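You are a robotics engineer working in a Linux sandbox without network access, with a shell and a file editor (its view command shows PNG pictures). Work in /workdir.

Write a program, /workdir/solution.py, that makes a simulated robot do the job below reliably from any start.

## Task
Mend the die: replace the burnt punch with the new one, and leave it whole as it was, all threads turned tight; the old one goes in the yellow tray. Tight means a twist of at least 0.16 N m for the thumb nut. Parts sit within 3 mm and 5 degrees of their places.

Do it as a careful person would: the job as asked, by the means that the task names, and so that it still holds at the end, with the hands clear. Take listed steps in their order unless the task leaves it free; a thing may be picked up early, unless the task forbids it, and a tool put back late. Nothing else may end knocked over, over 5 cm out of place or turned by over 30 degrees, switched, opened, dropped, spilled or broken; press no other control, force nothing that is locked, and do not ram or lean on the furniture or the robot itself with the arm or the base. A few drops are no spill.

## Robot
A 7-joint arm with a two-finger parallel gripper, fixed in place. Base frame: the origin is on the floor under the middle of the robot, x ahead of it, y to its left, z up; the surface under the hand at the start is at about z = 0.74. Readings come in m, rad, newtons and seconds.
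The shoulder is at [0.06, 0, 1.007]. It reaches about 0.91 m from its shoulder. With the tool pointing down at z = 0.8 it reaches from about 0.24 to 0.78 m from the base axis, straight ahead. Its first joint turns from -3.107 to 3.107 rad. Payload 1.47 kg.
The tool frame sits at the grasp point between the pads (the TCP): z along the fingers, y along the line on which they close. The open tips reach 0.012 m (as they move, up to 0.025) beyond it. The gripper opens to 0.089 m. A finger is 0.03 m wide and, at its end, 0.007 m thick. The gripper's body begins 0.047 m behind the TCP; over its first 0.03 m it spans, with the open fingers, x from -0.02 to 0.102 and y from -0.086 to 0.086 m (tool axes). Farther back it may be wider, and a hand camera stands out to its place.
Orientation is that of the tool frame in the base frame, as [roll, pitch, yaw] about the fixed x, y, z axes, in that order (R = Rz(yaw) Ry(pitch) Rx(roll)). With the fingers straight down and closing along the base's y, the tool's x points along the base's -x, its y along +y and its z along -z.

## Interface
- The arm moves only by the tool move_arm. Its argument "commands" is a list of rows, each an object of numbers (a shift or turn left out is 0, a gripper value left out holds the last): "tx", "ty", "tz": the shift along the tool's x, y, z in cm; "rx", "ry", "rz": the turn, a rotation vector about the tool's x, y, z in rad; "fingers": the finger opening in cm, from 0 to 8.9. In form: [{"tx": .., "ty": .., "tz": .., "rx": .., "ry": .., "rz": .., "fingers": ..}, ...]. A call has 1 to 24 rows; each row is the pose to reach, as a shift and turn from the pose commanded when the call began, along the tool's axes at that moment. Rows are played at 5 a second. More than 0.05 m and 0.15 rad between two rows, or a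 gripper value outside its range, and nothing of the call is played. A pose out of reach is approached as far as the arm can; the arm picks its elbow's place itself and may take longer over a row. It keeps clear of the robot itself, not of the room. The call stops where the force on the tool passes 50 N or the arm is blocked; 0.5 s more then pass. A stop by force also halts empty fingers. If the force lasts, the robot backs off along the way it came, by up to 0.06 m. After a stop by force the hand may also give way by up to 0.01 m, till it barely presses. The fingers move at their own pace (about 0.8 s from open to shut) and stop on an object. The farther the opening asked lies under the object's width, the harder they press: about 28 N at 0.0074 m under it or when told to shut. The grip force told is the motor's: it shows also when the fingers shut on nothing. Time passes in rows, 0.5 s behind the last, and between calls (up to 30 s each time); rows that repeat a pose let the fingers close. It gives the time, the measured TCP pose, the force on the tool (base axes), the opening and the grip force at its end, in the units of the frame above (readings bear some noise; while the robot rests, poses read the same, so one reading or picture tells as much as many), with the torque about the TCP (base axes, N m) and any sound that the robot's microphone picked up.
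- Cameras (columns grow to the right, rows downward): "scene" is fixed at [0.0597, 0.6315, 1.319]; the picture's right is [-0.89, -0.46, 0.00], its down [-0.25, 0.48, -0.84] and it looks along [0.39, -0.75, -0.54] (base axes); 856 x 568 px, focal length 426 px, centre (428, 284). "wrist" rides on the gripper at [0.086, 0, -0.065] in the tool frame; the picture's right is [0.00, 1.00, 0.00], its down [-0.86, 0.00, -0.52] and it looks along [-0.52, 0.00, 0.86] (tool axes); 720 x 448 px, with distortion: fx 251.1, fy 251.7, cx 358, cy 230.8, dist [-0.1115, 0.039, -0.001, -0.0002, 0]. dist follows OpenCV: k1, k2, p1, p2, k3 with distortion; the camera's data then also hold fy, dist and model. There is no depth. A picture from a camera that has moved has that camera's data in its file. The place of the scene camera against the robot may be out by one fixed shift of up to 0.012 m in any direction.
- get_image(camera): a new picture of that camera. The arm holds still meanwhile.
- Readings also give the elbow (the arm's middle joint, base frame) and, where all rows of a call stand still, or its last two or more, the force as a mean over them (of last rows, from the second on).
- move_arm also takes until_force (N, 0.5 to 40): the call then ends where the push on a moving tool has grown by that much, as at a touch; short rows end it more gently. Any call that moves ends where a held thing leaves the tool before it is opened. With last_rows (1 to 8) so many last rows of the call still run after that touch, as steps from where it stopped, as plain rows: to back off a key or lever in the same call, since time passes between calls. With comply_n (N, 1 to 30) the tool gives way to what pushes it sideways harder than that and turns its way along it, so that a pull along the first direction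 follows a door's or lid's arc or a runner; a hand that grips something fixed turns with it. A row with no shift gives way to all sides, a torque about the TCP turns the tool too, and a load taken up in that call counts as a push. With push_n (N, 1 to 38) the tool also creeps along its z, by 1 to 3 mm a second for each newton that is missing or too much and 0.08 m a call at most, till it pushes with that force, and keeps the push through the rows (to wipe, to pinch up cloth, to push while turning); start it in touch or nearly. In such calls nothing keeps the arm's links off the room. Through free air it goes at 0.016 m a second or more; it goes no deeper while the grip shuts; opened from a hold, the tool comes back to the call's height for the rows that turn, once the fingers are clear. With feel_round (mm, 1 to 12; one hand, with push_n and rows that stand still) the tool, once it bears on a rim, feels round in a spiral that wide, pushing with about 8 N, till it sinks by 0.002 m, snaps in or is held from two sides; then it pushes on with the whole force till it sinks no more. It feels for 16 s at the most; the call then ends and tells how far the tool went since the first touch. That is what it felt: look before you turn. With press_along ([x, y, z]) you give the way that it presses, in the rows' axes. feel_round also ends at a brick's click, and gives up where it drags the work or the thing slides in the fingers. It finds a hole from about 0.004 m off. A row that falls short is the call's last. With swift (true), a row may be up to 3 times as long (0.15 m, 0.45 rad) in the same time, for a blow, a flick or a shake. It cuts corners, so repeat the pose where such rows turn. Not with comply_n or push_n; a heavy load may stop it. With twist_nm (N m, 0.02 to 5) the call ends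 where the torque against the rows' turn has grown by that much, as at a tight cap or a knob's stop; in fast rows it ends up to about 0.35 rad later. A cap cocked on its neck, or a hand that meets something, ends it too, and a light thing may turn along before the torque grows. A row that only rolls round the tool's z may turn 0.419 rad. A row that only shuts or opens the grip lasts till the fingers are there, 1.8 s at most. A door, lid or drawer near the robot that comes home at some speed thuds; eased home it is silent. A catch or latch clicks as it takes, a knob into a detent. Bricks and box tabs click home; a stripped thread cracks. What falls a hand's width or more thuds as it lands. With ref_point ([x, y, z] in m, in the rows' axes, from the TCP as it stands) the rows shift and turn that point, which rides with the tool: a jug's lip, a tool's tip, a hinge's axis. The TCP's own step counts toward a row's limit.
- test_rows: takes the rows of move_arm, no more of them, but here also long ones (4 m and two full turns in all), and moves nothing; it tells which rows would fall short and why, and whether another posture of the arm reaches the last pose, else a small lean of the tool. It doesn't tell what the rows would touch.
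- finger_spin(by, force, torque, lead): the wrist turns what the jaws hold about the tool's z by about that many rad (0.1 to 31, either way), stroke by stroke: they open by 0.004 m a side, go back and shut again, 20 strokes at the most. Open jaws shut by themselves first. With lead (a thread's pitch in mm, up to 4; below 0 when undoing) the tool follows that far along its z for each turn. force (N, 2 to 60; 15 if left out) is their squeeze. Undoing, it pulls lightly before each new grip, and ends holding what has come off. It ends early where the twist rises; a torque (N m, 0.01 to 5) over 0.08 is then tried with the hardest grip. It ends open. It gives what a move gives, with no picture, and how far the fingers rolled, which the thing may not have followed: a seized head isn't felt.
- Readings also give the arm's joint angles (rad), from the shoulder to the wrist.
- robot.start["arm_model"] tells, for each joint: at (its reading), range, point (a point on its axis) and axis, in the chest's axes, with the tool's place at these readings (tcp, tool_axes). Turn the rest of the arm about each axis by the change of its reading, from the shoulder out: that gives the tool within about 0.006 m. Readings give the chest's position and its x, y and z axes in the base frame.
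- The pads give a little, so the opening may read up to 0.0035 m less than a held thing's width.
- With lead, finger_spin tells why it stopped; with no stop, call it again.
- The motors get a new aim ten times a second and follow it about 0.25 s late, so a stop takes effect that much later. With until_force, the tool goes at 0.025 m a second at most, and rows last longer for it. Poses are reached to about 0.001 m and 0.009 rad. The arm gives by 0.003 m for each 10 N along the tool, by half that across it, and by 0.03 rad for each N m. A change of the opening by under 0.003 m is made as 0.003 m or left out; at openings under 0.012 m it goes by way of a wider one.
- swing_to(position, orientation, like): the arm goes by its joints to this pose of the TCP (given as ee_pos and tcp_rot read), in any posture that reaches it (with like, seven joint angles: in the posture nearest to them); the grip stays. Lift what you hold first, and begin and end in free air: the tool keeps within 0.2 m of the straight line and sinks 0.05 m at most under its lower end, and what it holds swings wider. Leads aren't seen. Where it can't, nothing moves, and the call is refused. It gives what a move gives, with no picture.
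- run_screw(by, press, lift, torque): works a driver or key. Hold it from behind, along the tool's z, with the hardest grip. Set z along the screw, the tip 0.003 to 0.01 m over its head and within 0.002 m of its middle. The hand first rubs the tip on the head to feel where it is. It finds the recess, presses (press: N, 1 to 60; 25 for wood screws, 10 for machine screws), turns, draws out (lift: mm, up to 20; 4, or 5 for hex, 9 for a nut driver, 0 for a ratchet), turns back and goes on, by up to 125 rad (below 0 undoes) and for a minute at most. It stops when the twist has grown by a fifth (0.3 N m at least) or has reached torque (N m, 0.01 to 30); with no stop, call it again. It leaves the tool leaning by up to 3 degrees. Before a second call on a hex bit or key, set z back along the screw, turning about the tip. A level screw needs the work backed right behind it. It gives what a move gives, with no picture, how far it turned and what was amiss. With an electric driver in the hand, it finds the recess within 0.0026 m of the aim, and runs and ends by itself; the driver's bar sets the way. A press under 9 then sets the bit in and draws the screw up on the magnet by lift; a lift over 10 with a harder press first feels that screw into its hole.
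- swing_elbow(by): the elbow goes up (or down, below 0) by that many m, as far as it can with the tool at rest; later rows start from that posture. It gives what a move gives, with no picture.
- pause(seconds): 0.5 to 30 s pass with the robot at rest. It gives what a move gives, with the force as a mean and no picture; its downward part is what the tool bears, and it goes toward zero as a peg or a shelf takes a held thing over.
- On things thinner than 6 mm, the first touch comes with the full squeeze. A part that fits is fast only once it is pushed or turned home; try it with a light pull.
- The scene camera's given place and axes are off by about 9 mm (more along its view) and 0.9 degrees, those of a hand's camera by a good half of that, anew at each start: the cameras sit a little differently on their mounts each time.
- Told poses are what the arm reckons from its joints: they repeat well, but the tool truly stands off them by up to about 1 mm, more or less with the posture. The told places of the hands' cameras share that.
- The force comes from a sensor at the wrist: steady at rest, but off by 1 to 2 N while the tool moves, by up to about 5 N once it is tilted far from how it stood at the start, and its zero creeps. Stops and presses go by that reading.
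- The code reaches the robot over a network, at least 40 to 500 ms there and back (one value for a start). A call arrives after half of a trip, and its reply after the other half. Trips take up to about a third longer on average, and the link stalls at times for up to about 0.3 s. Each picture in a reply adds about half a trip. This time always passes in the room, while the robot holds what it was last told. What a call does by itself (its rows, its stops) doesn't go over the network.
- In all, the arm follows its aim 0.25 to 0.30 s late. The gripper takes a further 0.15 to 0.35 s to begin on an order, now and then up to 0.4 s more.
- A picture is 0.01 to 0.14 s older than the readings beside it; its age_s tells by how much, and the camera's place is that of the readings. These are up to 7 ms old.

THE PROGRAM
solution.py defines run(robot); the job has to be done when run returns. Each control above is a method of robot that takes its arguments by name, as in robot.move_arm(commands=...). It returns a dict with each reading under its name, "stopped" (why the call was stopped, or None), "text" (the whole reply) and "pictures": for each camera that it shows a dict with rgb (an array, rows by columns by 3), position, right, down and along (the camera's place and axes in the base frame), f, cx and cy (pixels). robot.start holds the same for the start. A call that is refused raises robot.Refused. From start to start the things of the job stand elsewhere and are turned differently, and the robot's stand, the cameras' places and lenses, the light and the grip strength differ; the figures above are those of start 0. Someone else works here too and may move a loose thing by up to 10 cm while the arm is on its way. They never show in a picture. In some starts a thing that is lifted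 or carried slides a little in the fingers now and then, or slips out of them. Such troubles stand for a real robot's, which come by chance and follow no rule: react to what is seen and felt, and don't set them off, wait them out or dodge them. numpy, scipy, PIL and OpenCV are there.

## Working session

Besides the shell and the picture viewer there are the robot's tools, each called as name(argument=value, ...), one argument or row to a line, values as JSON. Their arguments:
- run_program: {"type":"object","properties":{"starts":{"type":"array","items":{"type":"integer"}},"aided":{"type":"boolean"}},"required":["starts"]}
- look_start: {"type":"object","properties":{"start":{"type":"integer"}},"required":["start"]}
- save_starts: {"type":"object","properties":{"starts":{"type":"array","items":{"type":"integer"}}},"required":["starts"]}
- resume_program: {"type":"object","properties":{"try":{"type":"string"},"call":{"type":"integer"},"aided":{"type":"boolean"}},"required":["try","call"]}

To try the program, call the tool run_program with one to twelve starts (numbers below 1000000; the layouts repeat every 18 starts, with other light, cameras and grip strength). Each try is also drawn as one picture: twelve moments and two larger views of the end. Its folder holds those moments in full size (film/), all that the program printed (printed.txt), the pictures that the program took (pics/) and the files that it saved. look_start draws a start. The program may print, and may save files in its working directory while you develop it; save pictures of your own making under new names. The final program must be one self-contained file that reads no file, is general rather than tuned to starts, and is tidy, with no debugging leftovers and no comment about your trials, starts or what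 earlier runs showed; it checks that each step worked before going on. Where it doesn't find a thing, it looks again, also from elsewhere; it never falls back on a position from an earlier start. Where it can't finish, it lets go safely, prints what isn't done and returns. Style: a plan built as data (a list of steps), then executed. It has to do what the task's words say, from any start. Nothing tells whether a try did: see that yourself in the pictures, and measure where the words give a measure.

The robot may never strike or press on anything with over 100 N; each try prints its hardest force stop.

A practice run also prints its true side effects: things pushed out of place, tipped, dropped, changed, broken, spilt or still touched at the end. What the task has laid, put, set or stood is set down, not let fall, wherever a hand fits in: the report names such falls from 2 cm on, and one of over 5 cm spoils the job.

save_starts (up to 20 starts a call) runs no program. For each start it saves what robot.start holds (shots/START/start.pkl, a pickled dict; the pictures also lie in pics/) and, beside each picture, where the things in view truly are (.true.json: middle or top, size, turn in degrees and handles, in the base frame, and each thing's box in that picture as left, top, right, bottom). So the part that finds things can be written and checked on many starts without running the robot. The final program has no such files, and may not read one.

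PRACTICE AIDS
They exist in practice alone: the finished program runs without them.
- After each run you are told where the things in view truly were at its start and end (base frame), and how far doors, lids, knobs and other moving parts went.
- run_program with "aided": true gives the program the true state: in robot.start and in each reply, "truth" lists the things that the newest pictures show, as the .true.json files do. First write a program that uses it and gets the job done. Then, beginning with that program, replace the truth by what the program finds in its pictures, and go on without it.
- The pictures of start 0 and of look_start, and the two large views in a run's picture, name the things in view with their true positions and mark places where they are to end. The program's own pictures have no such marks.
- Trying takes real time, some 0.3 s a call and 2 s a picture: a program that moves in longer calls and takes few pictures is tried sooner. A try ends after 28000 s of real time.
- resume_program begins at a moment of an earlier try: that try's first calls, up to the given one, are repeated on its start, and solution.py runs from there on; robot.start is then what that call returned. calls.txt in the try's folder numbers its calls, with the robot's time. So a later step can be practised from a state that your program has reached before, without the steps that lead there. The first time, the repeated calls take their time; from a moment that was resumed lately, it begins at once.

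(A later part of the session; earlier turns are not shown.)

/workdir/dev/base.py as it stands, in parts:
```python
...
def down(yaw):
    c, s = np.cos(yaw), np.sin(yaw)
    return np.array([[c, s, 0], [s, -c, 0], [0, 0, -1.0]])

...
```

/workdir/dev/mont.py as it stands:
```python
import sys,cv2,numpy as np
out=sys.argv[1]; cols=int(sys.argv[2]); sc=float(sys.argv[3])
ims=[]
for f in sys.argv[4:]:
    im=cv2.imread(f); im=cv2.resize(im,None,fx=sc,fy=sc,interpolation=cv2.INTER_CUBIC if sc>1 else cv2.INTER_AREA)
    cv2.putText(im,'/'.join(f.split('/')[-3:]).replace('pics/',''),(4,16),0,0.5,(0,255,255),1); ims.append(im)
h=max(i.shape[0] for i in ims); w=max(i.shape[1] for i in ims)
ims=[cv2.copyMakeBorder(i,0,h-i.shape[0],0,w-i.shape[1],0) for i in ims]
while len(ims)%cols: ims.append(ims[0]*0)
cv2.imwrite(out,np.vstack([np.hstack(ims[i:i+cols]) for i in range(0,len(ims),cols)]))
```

```bash
cd /workdir; python - <<'E'
import pickle,numpy as np
for s in (0,5,9,17):
    st=pickle.load(open(f'shots/{s}/start.pkl','rb'))
    print(s,{k:st[k] for k in st if k not in('pictures','text','arm_model')})
print(st['arm_model'])
E
cat runs/014_start13/solution.py | tail -45; cut -c1-220 runs/014_start13/printed.txt | tail -30
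```

```text
0 {'stopped': None, 'time': 0.0, 'ee_pos': [0.312, -0.3427, 1.0919], 'tcp_rot': [-3.142, 0.0, 3.141], 'ft_force': [0.0, 0.0, 0.0], 'wrist_torque': [0.0, 0.0, 0.0], 'opening': 0.0887, 'finger_force': 0.2, 'joint angles': [-0.922, -0.176, -0.014, 1.874, -0.002, 1.445, 2.208], 'elbow': [0.0591, -0.001, 1.305], 'chest position': [-0.0, 0.0001, 1.007], 'chest axes': [[1.0, -0.0002, 0.0], [0.0002, 1.0, 0.0], [0.0, 0.0, 1.0]]}
5 {'stopped': None, 'time': 0.0, 'ee_pos': [0.0965, -0.4212, 1.0552], 'tcp_rot': [-3.138, 0.0, -3.14], 'ft_force': [0.0, 0.0, 0.0], 'wrist_torque': [0.0, 0.0, 0.0], 'opening': 0.0887, 'finger_force': 0.1, 'joint angles': [-1.489, -0.195, 0.005, 1.997, 0.0, 1.337, 1.656], 'elbow': [0.06, 0.0049, 1.305], 'chest position': [-0.0, -0.0001, 1.0071], 'chest axes': [[1.0, -0.0002, 0.0], [0.0002, 1.0, 0.0], [0.0, 0.0, 1.0]]}
9 {'stopped': None, 'time': 0.0, 'ee_pos': [0.3679, -0.2808, 1.1185], 'tcp_rot': [-3.142, 0.0, -3.142], 'ft_force': [0.0, 0.0, 0.0], 'wrist_torque': [0.0, 0.0, 0.0], 'opening': 0.0888, 'finger_force': 0.1, 'joint angles': [-0.539, -0.199, -0.175, 1.815, -0.035, 1.522, 2.433], 'elbow': [0.049, -0.0041, 1.3041], 'chest position': [0.0001, -0.0001, 1.0071], 'chest axes': [[1.0, -0.0002, 0.0], [0.0002, 1.0, 0.0], [0.0, 0.0, 1.0]]}
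17 {'stopped': None, 'time': 0.0, 'ee_pos': [0.4238, -0.1076, 1.0583], 'tcp_rot': [3.141, -0.002, -3.14], 'ft_force': [0.0, 0.0, 0.0], 'wrist_torque': [0.0, 0.0, 0.0], 'opening': 0.0887, 'finger_force': 0.1, 'joint angles': [-1.684, -0.805, 0.958, 2.07, 0.63, 1.604, 2.258], 'elbow': [0.1239, 0.184, 1.2319], 'chest position': [-0.0, -0.0002, 1.0071], 'chest axes': [[1.0, 0.0004, 0.0], [-0.0004, 1.0, 0.0], [0.0, 0.0, 1.0]]}
{'at': [-1.68354, -0.8046, 0.95888, 2.07031, 0.63006, 1.60361, 2.25933], 'range': [[-3.05433, 3.05433], [-2.02458, 2.05949], [-3.05433, 3.05433], [-0.05236, 3.15905], [-3.05433, 3.05433], [-1.65806, 3.10669], [-3.05433, 3.05433]], 'point': [[0.06, 0.0, 0.0], [0.06, 0.0, 0.0], [0.0838, 0.2098, 0.2032], [0.1241, 0.1842, 0.2249], [0.3759, -0.0494, 0.2981], [0.3759, -0.0494, 0.2981], [0.4241, -0.1079, 0.201]], 'axis': [[0.0, 0.0, 1.0], [0.9937, -0.1125, 0.0], [0.0811, 0.716, 0.6934], [0.6346, 0.4994, -0.5899], [0.6358, -0.7712, 0.0312], [0.7716, 0.6361, -0.0011], [-0.0019, 0.0005, -1.0]], 'slides': [False, False, False, False, False, False, False], 'tcp': [0.4238, -0.1079, 0.0512], 'tool_axes': [[-1.0, -0.001, 0.0019], [-0.001, 1.0, 0.0005], [-0.0019, 0.0005, -1.0]]}
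            rows.append(dict(tx=float(d[0]),ty=float(d[1]),tz=float(d[2]),rx=float(b[0]),ry=float(b[1]),rz=float(b[2])))
        r=self.take(self.robot.move_arm(commands=rows,**kw))
        p0=self.cp; self.cp=np.array(pts[-1],float); self.cR=R
        if r['stopped']:
            u=self.cp-p0; u/=np.linalg.norm(u); self.cp=p0+u*(u@(self.p-p0))
        return r
    def line(self,p,R=None,step=0.04,hold=1,**kw):
        p=np.array(p,float); R=self.cR if R is None else R
        n=max(1,int(np.ceil(max(np.linalg.norm(p-self.cp)/step, Rot.from_matrix(self.cR.T@R).magnitude()/0.13))))
        return self.path([self.cp+(p-self.cp)*i/n for i in list(range(1,n+1))]+[p]*hold,R,**kw)
    def err(self,tag=''):
        print(tag,'err',np.round((self.p-self.cp)*1000,1),np.round(Rot.from_matrix(self.R@self.cR.T).as_rotvec()*1000), 'F',self.r['ft_force'], 'z',self.p[2], 'STOP' if self.r['stopped'] else '')
S=np.array([0.06,0,1.007])
def span(p,R):
    z=R[:,2]; d=p-0.2469*z-S; a=d@z; rho=np.linalg.norm(d-a*z)
    return np.hypot(a,rho-0.076)
def lean(p,al):
    az=np.arctan2(p[1],p[0]-0.06)
    return Rot.from_rotvec(al*np.array([np.sin(az),-np.cos(az),0])).as_matrix()
def run(robot):
    a = CArm(robot); R=down(np.pi/2)
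    a.line([0.55,0.3,1.0],R); a.say()
    u=np.array([0.6,0.378,0])/np.hypot(0.6,0.378)
    for r in (0.66,0.67,0.68,0.685,0.69,0.695,0.70,0.705):
        p=np.array([0.06,0,0.95])+u*r
        d=a.cR.T@(p-a.cp)*100
        t=robot.test_rows(commands=[dict(tx=float(d[0]),ty=float(d[1]),tz=float(d[2]))])
        print(r, round(span(p,R),4), t['text'])
    for r in (0.64,0.66,0.67,0.68,0.685,0.69,0.695):
        p=np.array([0.06,0,0.95])+u*r
        a.line(p,R,step=0.02); a.err('r %.3f span %.4f'%(r,span(p,R))); print('     ',a.r['joint angles'],a.r['stopped'])
        if a.r['stopped']: break
    a.line([0.6,0.33,0.96],R,fingers=5) if 0 else a.line([0.6,0.33,0.96],R)
    grip(a,0.045)
    p=np.array([0.66,0.378,0.93]); al=0.07; L=lean(p,al)
    a.line(p,L@down(np.pi/2),step=0.02); a.err('span %.4f'%span(p,L@R)); a.say()
    p=np.array([0.66,0.378,0.909])+L@np.array([0,0,0.018])-[0,0,0.018]
    a.line(p,step=0.005); a.err('span %.4f'%span(p,L@R)); a.say(); show(a)
    roll(a, 3.7); a.say('back')
    for k in range(8):
        grip(a,0.0); a.say('grip')
        roll(a, -5.4, lead=0.00125); a.say('undo'); show(a)
        if k==7: break
        grip(a,0.040); roll(a, 5.4)
    a.move(a.p+[0,0,0.006],step=0.001, until_force=5); a.say('pull'); show(a)
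undo t 39.2 p [0.6588, 0.3769, 0.9113] rot [3.113, 0.067, -3.013] F [-0.3, 0.3, 1.0] T [0.0, -0.01, 0.01] op 0.0313 27.6 q [0.534, 0.906, 0.061, 0.874, -0.052, 1.292, -2.69] stop None
    thumb nut [0.66, 0.378, 0.893] 174.0 0
    thumb nut [0.66, 0.202, 0.891] -90.0 0
grip t 46.2 p [0.6591, 0.377, 0.911] rot [-3.109, 0.064, -2.129] F [-0.2, 0.1, 0.3] T [-0.02, -0.01, -0.01] op 0.0319 27.6 q [0.871, 1.009, -0.726, 0.846, 0.616, 1.377, 2.473] stop None
undo t 49.6 p [0.6591, 0.3769, 0.9122] rot [3.112, 0.064, -3.012] F [1.2, 2.6, -0.4] T [-0.15, 0.01, -0.02] op 0.0319 27.9 q [0.559, 0.908, 0.007, 0.867, -0.007, 1.295, -2.709] stop None
    thumb nut [0.66, 0.378, 0.894] 124.0 0
    thumb nut [0.66, 0.202, 0.891] -90.0 0
grip t 56.9 p [0.6587, 0.3766, 0.9127] rot [-3.108, 0.063, -2.128] F [0.4, 0.0, 0.6] T [-0.01, -0.01, -0.01] op 0.0319 28.3 q [0.866, 1.004, -0.714, 0.845, 0.604, 1.381, 2.477] stop None
undo t 60.3 p [0.6588, 0.377, 0.9138] rot [3.112, 0.064, -3.009] F [0.5, 0.1, 0.3] T [0.05, -0.01, -0.01] op 0.0313 27.9 q [0.548, 0.906, 0.028, 0.864, -0.023, 1.3, -2.705] stop None
    thumb nut [0.66, 0.378, 0.895] 82.0 0
    thumb nut [0.66, 0.202, 0.891] -90.0 0
grip t 67.3 p [0.6588, 0.3766, 0.9139] rot [-3.11, 0.065, -2.133] F [-0.5, 0.6, 0.2] T [0.0, 0.01, -0.01] op 0.0319 27.9 q [0.878, 1.019, -0.764, 0.834, 0.649, 1.396, 2.47] stop None
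undo t 71.6 p [0.6589, 0.3768, 0.9136] rot [3.112, 0.059, -3.014] F [-0.5, -0.2, -2.7] T [0.12, 0.01, 0.03] op 0.0319 27.6 q [0.553, 0.915, 0.016, 0.848, -0.012, 1.312, -2.704] stop None
    thumb nut [0.66, 0.378, 0.896] 31.0 0
    thumb nut [0.66, 0.202, 0.891] -90.0 0
grip t 79.4 p [0.659, 0.3768, 0.9147] rot [-3.112, 0.063, -2.131] F [0.3, 0.2, 0.1] T [0.03, 0.03, 0.01] op 0.0319 27.5 q [0.874, 1.021, -0.759, 0.826, 0.648, 1.401, 2.47] stop None
undo t 82.9 p [0.6587, 0.3769, 0.9155] rot [3.112, 0.064, -3.014] F [0.6, 0.6, 0.2] T [0.0, -0.01, 0.0] op 0.0315 27.9 q [0.546, 0.908, 0.031, 0.857, -0.026, 1.307, -2.698] stop None
    thumb nut [0.66, 0.378, 0.897] -11.0 0
    thumb nut [0.66, 0.202, 0.891] -90.0 0
grip t 89.9 p [0.6588, 0.3765, 0.9162] rot [-3.11, 0.065, -2.133] F [-0.9, 0.9, 1.7] T [-0.02, 0.0, -0.01] op 0.0315 27.7 q [0.873, 1.011, -0.745, 0.834, 0.63, 1.395, 2.473] stop None
undo t 93.4 p [0.6582, 0.3766, 0.917] rot [3.112, 0.067, -3.009] F [-2.0, 0.6, 0.8] T [0.0, 0.05, 0.01] op 0.0313 28.2 q [0.541, 0.904, 0.045, 0.86, -0.038, 1.306, -2.698] stop None
    thumb nut [0.66, 0.378, 0.898] -66.0 1
    thumb nut [0.66, 0.202, 0.891] -90.0 0
grip t 100.7 p [0.6586, 0.3763, 0.9169] rot [-3.11, 0.063, -2.129] F [0.2, 0.3, 0.5] T [-0.04, 0.01, -0.01] op 0.0319 27.4 q [0.864, 1.011, -0.733, 0.826, 0.621, 1.4, 2.475] stop None
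undo t 104.2 p [0.6584, 0.3769, 0.9175] rot [3.114, 0.066, -3.014] F [0.0, 0.2, 0.2] T [-0.02, -0.01, 0.0] op 0.0315 28.0 q [0.538, 0.906, 0.056, 0.855, -0.049, 1.309, -2.688] stop None
    thumb nut [0.659, 0.378, 0.899] -122.0 4
    thumb nut [0.66, 0.202, 0.891] -90.0 0
pull t 106.7 p [0.6589, 0.3764, 0.9235] rot [3.114, 0.066, -3.014] F [-0.1, 0.1, -1.0] T [-0.02, -0.01, 0.0] op 0.0315 27.4 q [0.538, 0.909, 0.056, 0.831, -0.049, 1.332, -2.69] stop None
    thumb nut [0.66, 0.378, 0.905] -122.0 3
    thumb nut [0.66, 0.202, 0.891] -90.0 0
```

```bash
cd /workdir; python - <<'E'
import cv2,numpy as np
def crop(f,x,y,w,h,s):
    im=cv2.imread(f)[y:y+h,x:x+w]; return cv2.resize(im,(w*s,h*s),interpolation=cv2.INTER_CUBIC)
a=crop('runs/002_start12/pics/012_wrist.png',295,30,120,120,5)
b=crop('runs/005_start12/pics/033_wrist.png',297,240,120,120,5)
c=crop('runs/008_start12/pics/184_wrist.png',297,210,120,120,5)
d=crop('runs/002_start12/pics/014_wrist.png',297,210,120,120,5)
e=crop('runs/008_start12/pics/176_wrist.png',297,160,120,120,5)
f=crop('runs/007_start12/pics/123_wrist.png',80,120,120,120,5)
cv2.imwrite('v/crops.png',np.vstack([np.hstack([a,b,c]),np.hstack([d,e,f])]))
E
```

```text
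(no output)
```

View /workdir/v/crops.png

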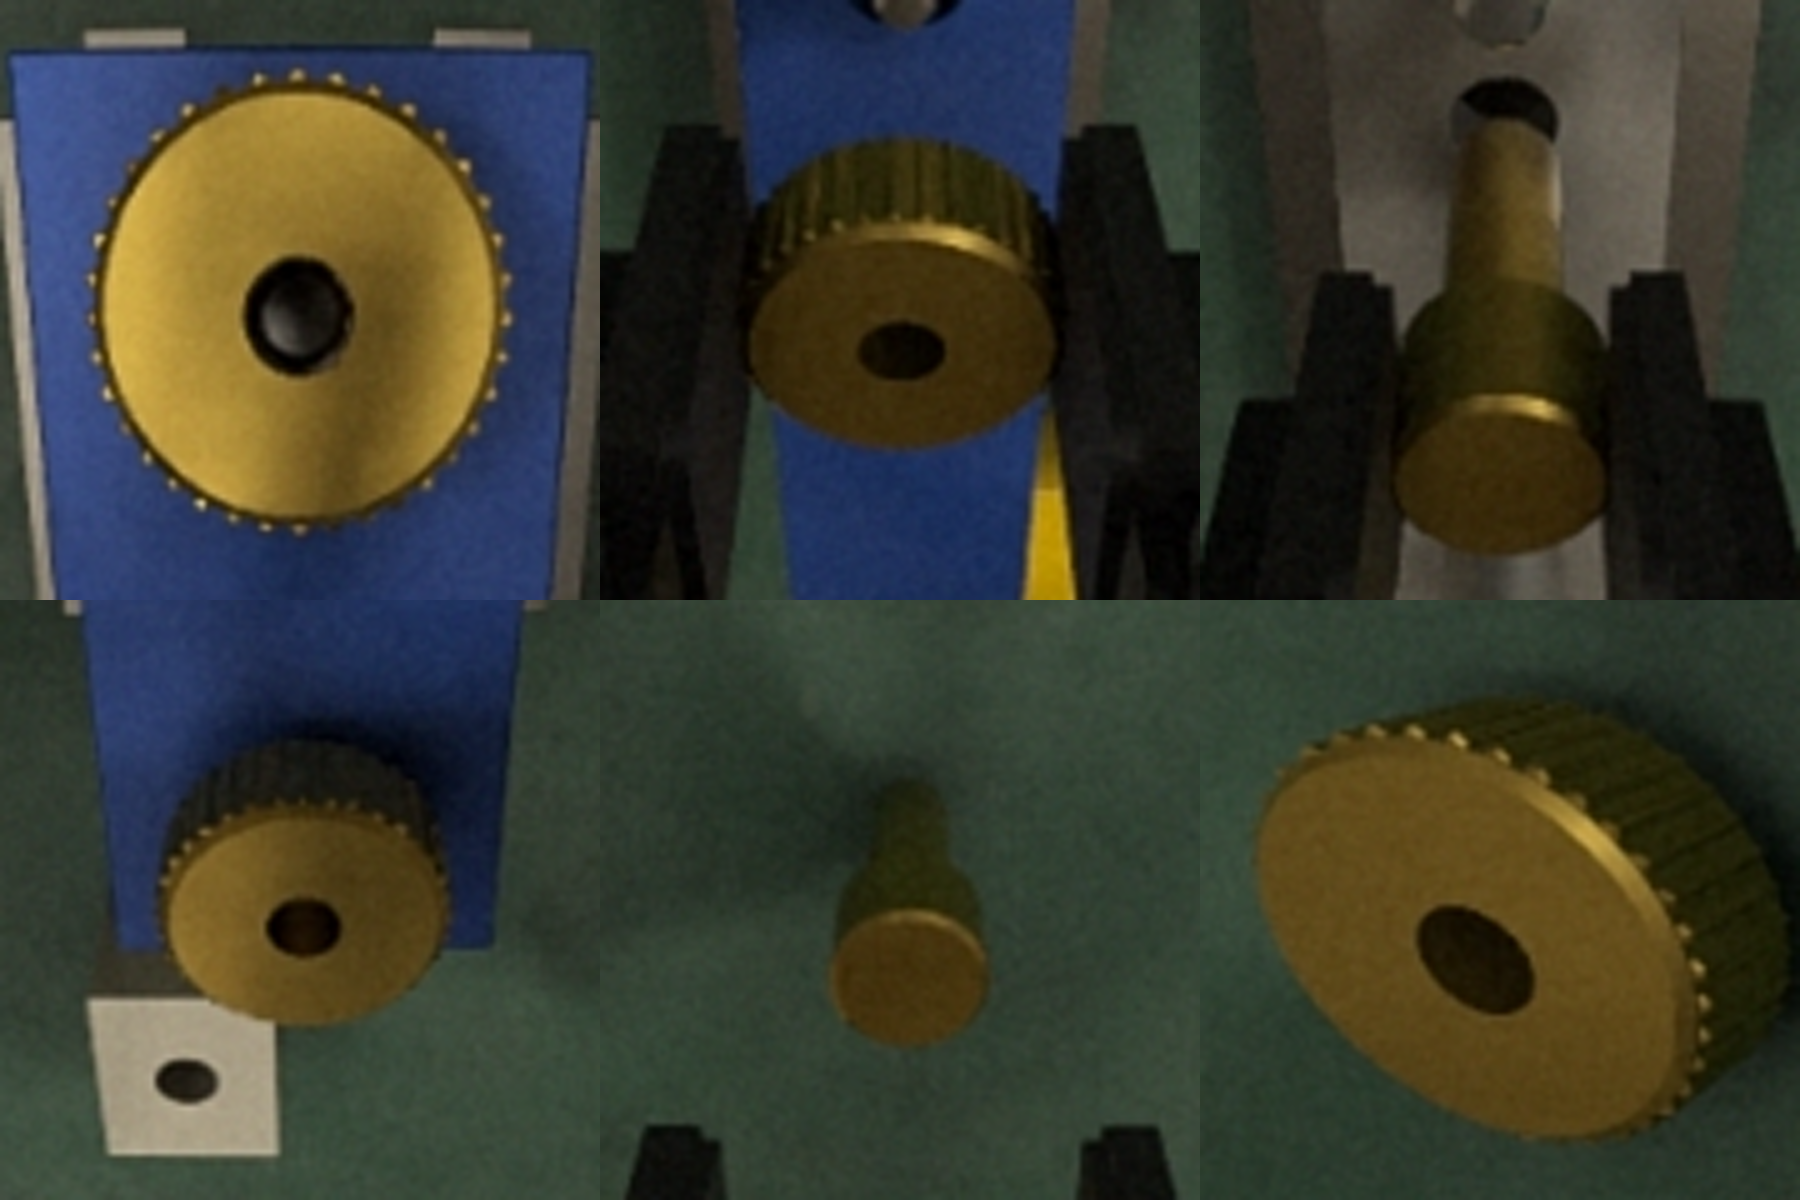

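```bash
mkdir -p /workdir/dev/src; cd /workdir/dev/src
cat > 1_head.py <<'E'
"""Mend the clinch die: its burnt punch goes into the yellow tray and the new one takes its place.

The job is the list PLAN at the end of this file. Things are found with the hand camera, which is
first calibrated on the die's two thumb nuts. Lengths are in m, angles in rad, forces in N.
"""
from dataclasses import dataclass

import cv2
import numpy as np
from scipy.optimize import least_squares
from scipy.spatial.transform import Rotation


# ---------------------------------------------------------------- the things and the robot

@dataclass(frozen=True)
class Part:
    """A loose thing. Its frame stands at the middle of its foot, x along its length, z up."""
    name: str
    colour: str
    length: float
    width: float
    height: float
    grip: float = 0.0       # height of the TCP over the foot when the part is taken
    holes: tuple = ()       # (x, radius) of each hole in the top face
    chamfer: float = 0.0

    @property
    def round(self):
        return self.length == self.width


POST = 0.088                # from the die's middle to each guide post with its stud
SOCKET = 0.046              # from the die's middle to each punch
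POST_HOLES = ((-POST, 0.0085), (POST, 0.0085))
NUT = Part('thumb nut', 'gold', 0.032, 0.032, 0.018, 0.027, ((0.0, 0.004),), 0.0012)
PLATE = Part('top plate', 'blue', 0.216, 0.048, 0.014, 0.0245, POST_HOLES)
BAR = Part('backing bar', 'black', 0.216, 0.032, 0.010, 0.0265, POST_HOLES)
NEW_PUNCH = Part('new punch', 'gold', 0.022, 0.022, 0.058, 0.068, (), 0.001)
OLD_PUNCH = Part('burnt punch', 'black', 0.022, 0.022, 0.058, 0.068, (), 0.001)
TRAY = Part('yellow tray', 'gold', 0.140, 0.100, 0.035)
SHANK_RADIUS, SHANK_LENGTH = 0.006, 0.040
TRAY_FLOOR = 0.004

# Heights in the die, over the bench: the foot of each part when it is home, and two faces.
HOME = {NEW_PUNCH: 0.059, OLD_PUNCH: 0.059, BAR: 0.117, PLATE: 0.127, NUT: 0.142}
PUNCH_PLATE_TOP, STUD_TOP, DIE_TOP = 0.099, 0.1495, 0.160
THREAD_LEAD = 0.00125 / (2 * np.pi)     # m per rad
TIGHT = 0.28                            # N m, well over the 0.16 that is asked for

BENCH = 0.74                # roughly; the true height is felt
SHOULDER = np.array([0.06, 0.0, 1.007])
WRIST_BACK, WRIST_ASIDE = 0.2469, 0.076     # the wrist's joint, seen from the TCP
SPAN = 0.640                # shoulder to wrist, with the elbow not quite straight
MAX_ROLL = 2.65             # of the last joint, either way
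CAMERA_OUT = 0.086          # along the tool's x
FINGER_TIP, FINGER_HALF = 0.025, 0.015
PAD_DEPTH = 0.018           # from the TCP to where the pads bear on a part


class Trouble(Exception):
    """A step has not worked."""


class Slipped(Trouble):
    """The held part is no longer in the fingers."""


E
cat > 2_geom.py <<'E'
# ---------------------------------------------------------------- poses (4 x 4 matrices)

def moved(x=0.0, y=0.0, z=0.0):
    pose = np.eye(4)
    pose[:3, 3] = x, y, z
    return pose


def turned(x=0.0, y=0.0, z=0.0):
    pose = np.eye(4)
    pose[:3, :3] = cv2.Rodrigues(np.array([x, y, z], float))[0]
    return pose


def rotvec(pose):
    return Rotation.from_matrix(pose[:3, :3]).as_rotvec()


def inverse(pose):
    return np.linalg.inv(pose)


def carry(pose, points):
    """Points of the pose's own frame, in the outer frame."""
    return np.asarray(points, float) @ pose[:3, :3].T + pose[:3, 3]


def place_of(pose):
    return pose[:3, 3].copy()


def upright(place, yaw=0.0):
    return moved(*place) @ turned(z=yaw)


def pointing_down(place, yaw, pitch=0.0):
    """A tool pose. A positive pitch swings the fingers toward the camera's side."""
    return upright(place, yaw) @ turned(x=np.pi) @ turned(y=pitch)


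def leaned(pose, lean):
    """The pose, turned about its own origin by a rotation vector in base axes."""
    result = turned(*lean) @ pose
    result[:3, 3] = pose[:3, 3]
    return result


def at_height(pose, z):
    return moved(z=z - pose[2, 3]) @ pose


def heading(pose):
    return np.arctan2(pose[1, 0], pose[0, 0])


def distance(a, b):
    """Between two poses, seen from above."""
    return np.linalg.norm(a[:2, 3] - b[:2, 3])


def wrap(angle):
    return (angle + np.pi) % (2 * np.pi) - np.pi


def bearing(place):
    """The direction in which a place lies from the shoulder."""
    return np.arctan2(place[1] - SHOULDER[1], place[0] - SHOULDER[0])


def radius(place):
    return np.hypot(place[..., 0] - SHOULDER[0], place[..., 1] - SHOULDER[1])


def yaw_and_lean(tool):
    """Splits a tool pose into a yaw and a lean from straight down."""
    axis = np.cross([0, 0, -1], tool[:3, 2])
    size = np.linalg.norm(axis)
    lean = axis * np.arctan2(size, -tool[2, 2]) / max(size, 1e-9)
    return heading(leaned(tool, -lean)), lean


def roll_of(tool):
    """The angle of the last joint at a tool pose."""
    return wrap(bearing(tool[:3, 3]) - yaw_and_lean(tool)[0])


def span(tool):
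    """How far the arm has to stretch for a tool pose."""
    axis = tool[:3, 2]
    wrist = tool[:3, 3] - WRIST_BACK * axis - SHOULDER
    along = wrist @ axis
    return np.hypot(along, np.linalg.norm(wrist - along * axis) - WRIST_ASIDE)


def within_reach(tool):
    """The tool pose, leaning outward as far as the arm needs it."""
    way = bearing(tool[:3, 3])
    for _ in range(200):
        if span(tool) <= SPAN:
            return tool
        tool = leaned(tool, 0.004 * np.array([np.sin(way), -np.cos(way), 0]))
    raise Trouble('a place is out of reach')


def grasp(part, yaw, pitch=0.0):
    """The tool's pose on a part, in the part's frame; a pitch does not bring the tips lower."""
    tool = pointing_down((0, 0, part.grip - PAD_DEPTH), yaw, pitch) @ moved(z=-PAD_DEPTH)
    tips = tool[2, 3] - FINGER_TIP * np.cos(pitch) - FINGER_HALF * abs(np.sin(pitch))
    return moved(z=max(0.0, part.grip - FINGER_TIP - 0.001 - tips)) @ tool


E
cat > 3_arm.py <<'E'
# ---------------------------------------------------------------- the arm

class Arm:
    """Moves the tool to poses of the base frame; `aim` is the pose that was last commanded."""

    def __init__(self, robot):
        self.robot = robot
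        self.held = None
        self.read(robot.start)
        self.aim = self.pose

    def read(self, reply):
        self.pose = moved(*reply['ee_pos'])
        self.pose[:3, :3] = Rotation.from_euler('xyz', reply['tcp_rot']).as_matrix()
        self.opening = reply['opening']
        self.joints = reply['joint angles']
        self.force = np.array(reply['ft_force'])
        self.twist = np.dot(reply['wrist_torque'], -self.pose[:3, 2])

    def play(self, steps, fingers=None, **options):
        """Plays rows of (shift, turn) in tool axes. Tells whether the call was stopped."""
        rows = [dict(zip(('tx', 'ty', 'tz', 'rx', 'ry', 'rz'), map(float, [*(100 * shift), *turn])))
                for shift, turn in steps]
        if fingers is not None:
            rows = [dict(row, fingers=100 * fingers) for row in rows]
        reply = self.robot.move_arm(commands=rows, **options)
        self.read(reply)
        return bool(reply['stopped'])

    def check_hold(self):
        if self.held and self.opening < self.held.width - 0.006:
            raise Slipped(f'the {self.held.name} slipped out of the fingers')

    def follow(self, poses, fingers=None, **options):
        """Goes through the poses, one to a row. Tells whether it was stopped on the way."""
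        for first in range(0, len(poses), 20):
            stretch, start = poses[first:first + 20], self.aim
            steps = [inverse(start) @ pose for pose in stretch]
            stopped = self.play([(step[:3, 3], rotvec(step)) for step in steps], fingers, **options)
            self.aim = stretch[-1]
            if stopped or np.linalg.norm(place_of(self.pose) - place_of(self.aim)) > 0.01:
                self.aim = self.stopping_place(start, stretch[-1])
                self.check_hold()
                return True
            self.check_hold()
        return False

    def stopping_place(self, start, end):
        """What stays commanded after a stop: on a straight line, the point that the tool reached."""
        way = place_of(end) - place_of(start)
        share = way @ (place_of(self.pose) - place_of(start)) / max(way @ way, 1e-12)
        pose = moved(*(share * way)) @ start
        off = inverse(pose) @ self.pose
        straight = np.linalg.norm(off[:3, 3]) < 0.003 and np.linalg.norm(rotvec(off)) < 0.02
        return pose if straight else self.pose

    def route(self, goal, step):
        """Poses from the aim to the goal, eased at both ends, turning the way the last joint can."""
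        (yaw, lean), (_, last_lean) = yaw_and_lean(self.aim), yaw_and_lean(goal)
        here, there = place_of(self.aim), place_of(goal)
        roll = self.joints[6] + wrap(roll_of(self.aim) - self.joints[6])
        turn = bearing(there) - bearing(here) - (roll_of(goal) - roll)
        count = 2 + int(max(np.linalg.norm(there - here) / step, abs(turn) / 0.13))
        while True:
            speed = np.minimum(np.minimum(np.arange(1, count + 1), np.arange(count, 0, -1)), 3)
            poses = [within_reach(leaned(pointing_down(here + t * (there - here), yaw + t * turn),
                                         lean + t * (last_lean - lean)))
                     for t in np.cumsum(speed) / speed.sum()]
            steps = [inverse(a) @ b for a, b in zip([self.aim] + poses, poses)]
            if all(np.linalg.norm(s[:3, 3]) <= step and np.linalg.norm(rotvec(s)) <= 0.13 for s in steps):
                return poses
            count += 1 + count // 10

    def go(self, goal, fingers=None, step=0.045):
        """A move through free air. The reading at its end corrects the reckoning of the aim."""
        poses = self.route(goal, step)
        if self.follow(poses + poses[-1:], fingers):
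            raise Trouble('the arm was stopped on its way')
        off = inverse(self.aim) @ self.pose
        self.aim = self.aim @ moved(*(0.5 * off[:3, 3])) @ turned(*(0.2 * rotvec(off)))

    def creep(self, z, force, step=0.002):
        """Straight up or down to a height. Tells whether it met a resistance of `force` before."""
        heights = np.linspace(self.aim[2, 3], z, 2 + int(abs(z - self.aim[2, 3]) / step))[1:]
        return self.follow([at_height(self.aim, height) for height in heights], until_force=force)

    def roll(self, angle, place, rate=0.41, **options):
        """Rolls about the tool's z (clockwise from above) while the TCP goes to a place close by."""
        shift = carry(inverse(self.aim), place)
        count = 1 + int(abs(angle) / rate)
        stopped = self.play([(t * shift, (0, 0, t * angle)) for t in np.arange(1, count + 1) / count],
                            **options)
        self.aim = self.pose if stopped else self.aim @ moved(*shift) @ turned(z=angle)
        return stopped

    def fingers(self, opening):
        self.play([(np.zeros(3), np.zeros(3))] * 2, opening)

    def raise_elbow(self):
        try:
            self.read(self.robot.swing_elbow(by=0.15))
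        except self.robot.Refused:
            pass


E
cat > 4_vision.py <<'E'
# ---------------------------------------------------------------- the hand camera

def ramp(value, low, high):
    return np.clip((value - low) / (high - low), 0, 1).astype(np.float32)


def told_camera(picture):
    pose = moved(*picture['position'])
    axes = np.column_stack([picture['right'], picture['down'], picture['along']])
    pose[:3, :3] = Rotation.from_matrix(axes).as_matrix()
    return pose


def grid(middle, reach, cell):
    """The (x, y) of the cells of a square map round a place."""
    steps = cell * np.arange(-int(reach / cell), int(reach / cell) + 1)
    return np.stack(np.meshgrid(middle[0] + steps, middle[1] + steps), -1)


class View:
    """A picture, with the camera's pose, the tool's pose and maps of its colours."""

    def __init__(self, picture, told_mount, mount, opening):
        self.tool = told_camera(picture) @ inverse(told_mount)
        self.mount, self.opening = mount, opening
        self.focal = np.array([picture['f'], picture.get('fy', picture['f'])])
        self.centre = np.array([picture['cx'], picture['cy']])
        self.dist = picture.get('dist', np.zeros(5))
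        rgb = np.asarray(picture['rgb'], np.float32)
        r, g, b = cv2.split(cv2.GaussianBlur(rgb, (0, 0), 0.7))
        self.brightness = (r + g + b) / 3
        # Images in which a part of that colour is brighter than what lies round it.
        self.contrast = {'gold': r - b, 'blue': b - r, 'black': 1.5 * r - 2.5 * g}
        r, g, b = cv2.split(cv2.GaussianBlur(rgb, (0, 0), 1.0) + 3)
        # How surely each pixel has that colour.
        self.colour = {
            'gold': ramp((r - b) / r, 0.34, 0.48),
            'blue': ramp((b - np.maximum(r, g)) / b, 0.15, 0.3),
            'green': ramp((g - np.maximum(r, b)) / g, 0.02, 0.08),
            'black': (ramp((g - r) / g, 0.07, 0.01) * ramp(g, 125, 100)
                      * ramp(np.abs(r - b) / np.maximum(r, b), 0.48, 0.34))}

    @property
    def camera(self):
        return self.tool @ self.mount

    def project(self, points):
        local = carry(inverse(self.camera), points)
        x, y = np.moveaxis(local[..., :2] / np.maximum(local[..., 2:], 1e-3), -1, 0)
        k1, k2, p1, p2, k3 = self.dist
        rr = np.minimum(x * x + y * y, 9)
        radial = 1 + rr * (k1 + rr * (k2 + rr * k3))
        bent = np.stack([x * radial + 2 * p1 * x * y + p2 * (rr + 2 * x * x),
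                         y * radial + 2 * p2 * x * y + p1 * (rr + 2 * y * y)], -1)
        return bent * self.focal + self.centre

    def shows(self, points):
        """Which points are in the picture and not hidden by the hand."""
        pixels = self.project(points)
        free = np.all((pixels > 3) & (pixels < np.array(self.brightness.shape[::-1]) - 4), -1)
        eye = place_of(self.mount)
        ray = carry(inverse(self.tool), points) - eye
        free &= ray[..., 0] > -2.2 * ray[..., 2]
        for x in (-FINGER_HALF, 0, FINGER_HALF):
            share = (x - eye[0]) / np.minimum(ray[..., 0], -1e-6)
            aside = np.abs(eye[1] + share * ray[..., 1]) - self.opening / 2
            back = FINGER_TIP + 0.001 - (eye[2] + share * ray[..., 2])
            free &= ~((share < 1) & (back > 0) & (aside > -0.001) & (aside < 0.012 + back))
        return free

    @staticmethod
    def pick(image, pixels):
        pixels = np.clip(pixels, -9, 9999).astype(np.float32)
        return cv2.remap(image, pixels[..., 0], pixels[..., 1], cv2.INTER_LINEAR)

    def map(self, image, cells, z):
        """The image as it falls on map cells at a height; 0 where they can't be seen."""
        points = np.dstack([cells, np.full(cells.shape[:2], z)])
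        return self.pick(image, self.project(points)) * self.shows(points)


def footprint(part, yaw, cell):
    """A small map of the distance from the part's outline, negative inside."""
    x, y = np.moveaxis(grid((0, 0), np.hypot(part.length, part.width) / 2 + 0.015, cell), -1, 0)
    if part.round:
        return np.hypot(x, y) - part.width / 2
    along, across = x * np.cos(yaw) + y * np.sin(yaw), y * np.cos(yaw) - x * np.sin(yaw)
    return np.maximum(np.abs(along) - part.length / 2, np.abs(across) - part.width / 2)


def spot(view, part, foot, middle, reach, least=0.5):
    """Poses near a place where the view has a patch of the part's colour and shape, best first."""
    cell = 0.0015 if part.round else 0.003
    cells = grid(middle, reach + part.length / 2 + 0.015, cell)
    colour = view.map(view.colour[part.colour], cells, foot + part.height)
    yaws = [0.0] if part.round else np.arange(0, np.pi, np.pi / 60)
    scores = []
    for yaw in yaws:
        gap = footprint(part, yaw, cell)
        inside, around = gap < -0.002, (gap > 0.002) & (gap < 0.012)
        kernel = (inside / inside.sum() - around / around.sum()).astype(np.float32)
        scores.append(cv2.filter2D(colour, -1, kernel, borderType=cv2.BORDER_CONSTANT))
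    score, best_yaw = np.max(scores, 0), np.argmax(scores, 0)
    score[np.linalg.norm(cells - middle[:2], axis=-1) > reach] = 0
    found = []
    while score.max() > least and len(found) < 6:
        peak = np.unravel_index(score.argmax(), score.shape)
        found.append(upright((*cells[peak], foot), yaws[best_yaw[peak]]))
        score[np.linalg.norm(cells - cells[peak], axis=-1) < 0.7 * part.length] = 0
    return found


def ring(x, z, size, count):
    """Points of a level circle and their outward directions."""
    angles = np.arange(count) * 2 * np.pi / count
    outward = np.column_stack([np.cos(angles), np.sin(angles), np.zeros(count)])
    return np.array([x, 0, z]) + size * outward, outward


def outline(part, eye):
    """The edges that a camera at `eye` (in the part's frame) sees sharply: points and directions."""
    if part.round:
        points, outward = ring(0, part.height, part.width / 2 - part.chamfer, 48)
        sight = (eye - points) / np.linalg.norm(eye - points, axis=1, keepdims=True)
        sharp = np.sum(sight * outward, 1) < 0.25      # the chamfer glints on the near side
        edges = [(points[sharp], outward[sharp])]
    else:
        edges = []
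        for side in (-1, 1):
            edges.append(([(x, side * part.width / 2, part.height)
                           for x in np.linspace(-0.47, 0.47, 30) * part.length], [(0, side, 0)] * 30))
            edges.append(([(side * part.length / 2, y, part.height)
                           for y in np.linspace(-0.4, 0.4, 12) * part.width], [(side, 0, 0)] * 12))
    for x, size in part.holes:
        points, outward = ring(x, part.height, size, 32 if part.round else 16)
        edges.append((points, -outward))
    return np.vstack([edge[0] for edge in edges]), np.vstack([edge[1] for edge in edges])


def find_edges(view, image, points, outward, reach):
    """Where the image falls off most steeply near each point: pixel, direction, scale, clearness."""
    pixels = view.project(points)
    along = view.project(points + 1e-4 * np.cross([0, 0, 1], outward)) - pixels
    across = (view.project(points + 1e-4 * outward) - pixels) / 1e-4
    normal = along[:, ::-1] * [1, -1] / np.linalg.norm(along, axis=1, keepdims=True)
    scale = np.sum(normal * across, 1)
    normal, scale = normal * np.sign(scale)[:, None], np.abs(scale)
    window = np.maximum(reach * scale, 2.0)
    steps = np.arange(-int(window.max()) - 2, int(window.max()) + 2.1, 0.5)
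    profile = view.pick(image, pixels[:, None] + steps[:, None] * normal[:, None])
    fall, steps = profile[:, :-4] - profile[:, 4:], steps[2:-2]
    best = np.argmax(np.where(np.abs(steps) <= window[:, None], fall, -np.inf)[:, 1:-1], 1) + 1
    before, peak, after = (fall[np.arange(len(best)), best + k] for k in (-1, 0, 1))
    offset = steps[best] + 0.5 * np.clip(0.5 * (after - before) / np.maximum(2 * peak - before - after, 1e-6), -1, 1)
    return pixels + offset[:, None] * normal, normal, scale, peak > 6


def fit(view, part, guess, free, reach=0.004):
    """Lays the part's outline on the picture's edges. `free` names what may change: x, y, z, pitch
    and yaw in the part's own frame. Gives the pose and the share of the outline that was met."""
    axes = [('x', 'y', 'z', 'roll', 'pitch', 'yaw').index(name) for name in free.split()]
    top = moved(z=part.height)

    def pose_for(values):
        change = np.zeros(6)
        change[axes] = values
        return guess @ top @ moved(*(change[:3] / 1000)) @ turned(*(change[3:] / 100)) @ inverse(top)

    values = np.zeros(len(axes))
    for window in (reach, reach / 2, reach / 4, reach / 4):
        pose = pose_for(values)
        points, outward = outline(part, carry(inverse(pose), place_of(view.camera)))
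        shown = view.shows(carry(pose, points))
        if shown.sum() < 12:
            return guess, 0.0
        points, outward = points[shown], outward[shown]
        edge, normal, scale, clear = find_edges(view, view.contrast[part.colour], carry(pose, points),
                                                outward @ pose[:3, :3].T, window)

        def misses(values):
            return np.sum((view.project(carry(pose_for(values), points)) - edge) * normal, 1)

        values = least_squares(lambda v: np.append(misses(v) * clear, 0.02 * v), values,
                               loss='cauchy', f_scale=max(0.5, 0.3 * window * np.median(scale))).x
    met = clear & (np.abs(misses(values)) < np.maximum(0.8, 0.0006 * scale))
    return pose_for(values), met.mean()


E
cat > /workdir/dev/lib.py <<'E'
import glob,os,sys,json,pickle,numpy as np,cv2
np.set_printoptions(precision=4,suppress=True,linewidth=200)
def load():
    ns={'__name__':'sol'}; import types; m=types.ModuleType('sol'); sys.modules['sol']=m
    src=''.join(open(f).read() for f in sorted(glob.glob('/workdir/dev/src/*.py')))
    open('/tmp/sol_all.py','w').write(src)
    exec(compile(src,'/tmp/sol_all.py','exec'),m.__dict__); return m
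S=load()
def tool_of(r):
    T=S.moved(*r['ee_pos']); T[:3,:3]=S.Rotation.from_euler('xyz',r['tcp_rot']).as_matrix(); return T
def start(s): return pickle.load(open(f'/workdir/shots/{s}/start.pkl','rb'))
def told_mount(st): return S.inverse(tool_of(st))@S.told_camera(st['pictures']['wrist'])
def things(s):
    th={}
    for cam in ('scene','wrist'):
        for t in json.load(open(f'/workdir/shots/{s}/pics/000_{cam}.true.json'))['things']:
            if 'centre' in t: th.setdefault(t['name'],t)
    return th
E
cd /workdir; cat > dev/t1.py <<'E'
from lib import *
import time
for s in range(18):
    st=start(s); m=told_mount(st); v=S.View(st['pictures']['wrist'],m,m,st['opening'])
    t=time.time(); c=S.spot(v,S.PLATE,0.867,np.array([0.5,0,0]),0.65,0.2); t=time.time()-t
    d=things(s)['blue top plate']
    print(s,'%.1fs'%t,[(int(np.linalg.norm(p[:2,3]-d['centre'][:2])*1000),int(np.degrees(S.wrap(2*(S.heading(p)-np.radians(d['yaw'])))/2)),round(float(S.radius(p[:3,3])),2)) for p in c])
    if s in(0,9,14,17):
        im=st['pictures']['wrist']['rgb'][:,:,::-1].copy()
        cells=S.grid((0.4,0),1.2,0.003); P=np.dstack([cells,np.full(cells.shape[:2],0.74)]); px=v.project(P); sh=v.shows(P)
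        for p in px[~sh]:
            if 0<=p[0]<720 and 0<=p[1]<448: im[int(p[1]),int(p[0])]=(255,0,255)
        cm=np.dstack([v.colour['blue'],v.colour['green']*.4+v.colour['gold']+v.colour['black']*0,v.colour['gold']+v.colour['black']*.5]).clip(0,1)*255
        cv2.imwrite(f'/workdir/v/t1_{s}.png',np.hstack([im,cm.astype(np.uint8)]))
E
cd dev; python t1.py; cd ..; python dev/mont.py v/t1.png 1 1 v/t1_{0,9,14,17}.png
```

```text
0 6.6s [(9, 0, 0.6), (419, -6, 0.28), (397, -86, 0.21), (191, 14, 0.59), (449, -6, 0.42)]
1 5.8s [(24, 0, 0.63), (347, 86, 0.6)]
2 7.0s [(12, 0, 0.59)]
3 5.5s [(23, 0, 0.61), (420, -86, 0.48)]
4 6.6s [(24, 0, 0.63), (357, -86, 0.58)]
5 6.3s [(551, 14, 0.16), (523, 18, 0.17), (130, 41, 0.67)]
6 6.6s [(13, -3, 0.66), (696, -6, 0.41), (578, -90, 0.26), (487, 21, 0.21)]
7 7.5s [(7, 18, 0.62), (338, 86, 0.53)]
8 6.1s [(13, 0, 0.56), (756, -3, 0.45), (624, 63, 0.32), (840, -6, 0.61)]
9 6.5s [(7, 0, 0.61), (592, -6, 0.39), (407, 9, 0.28), (181, -9, 0.7)]
10 6.2s [(146, 65, 0.69)]
11 7.2s [(26, 0, 0.59)]
12 5.5s [(5, 0, 0.55), (162, -3, 0.69), (294, 81, 0.51)]
13 6.0s [(16, 27, 0.68), (346, -86, 0.46)]
14 8.7s [(605, -6, 0.37), (503, 41, 0.28), (17, 3, 0.66)]
15 6.0s [(132, -9, 0.63), (716, -6, 0.48), (556, 36, 0.31)]
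16 5.8s [(26, -3, 0.61), (550, 18, 0.23), (501, 18, 0.14), (157, 0, 0.68), (609, 3, 0.37)]
17 6.8s [(5, -6, 0.59), (327, -3, 0.57)]
```

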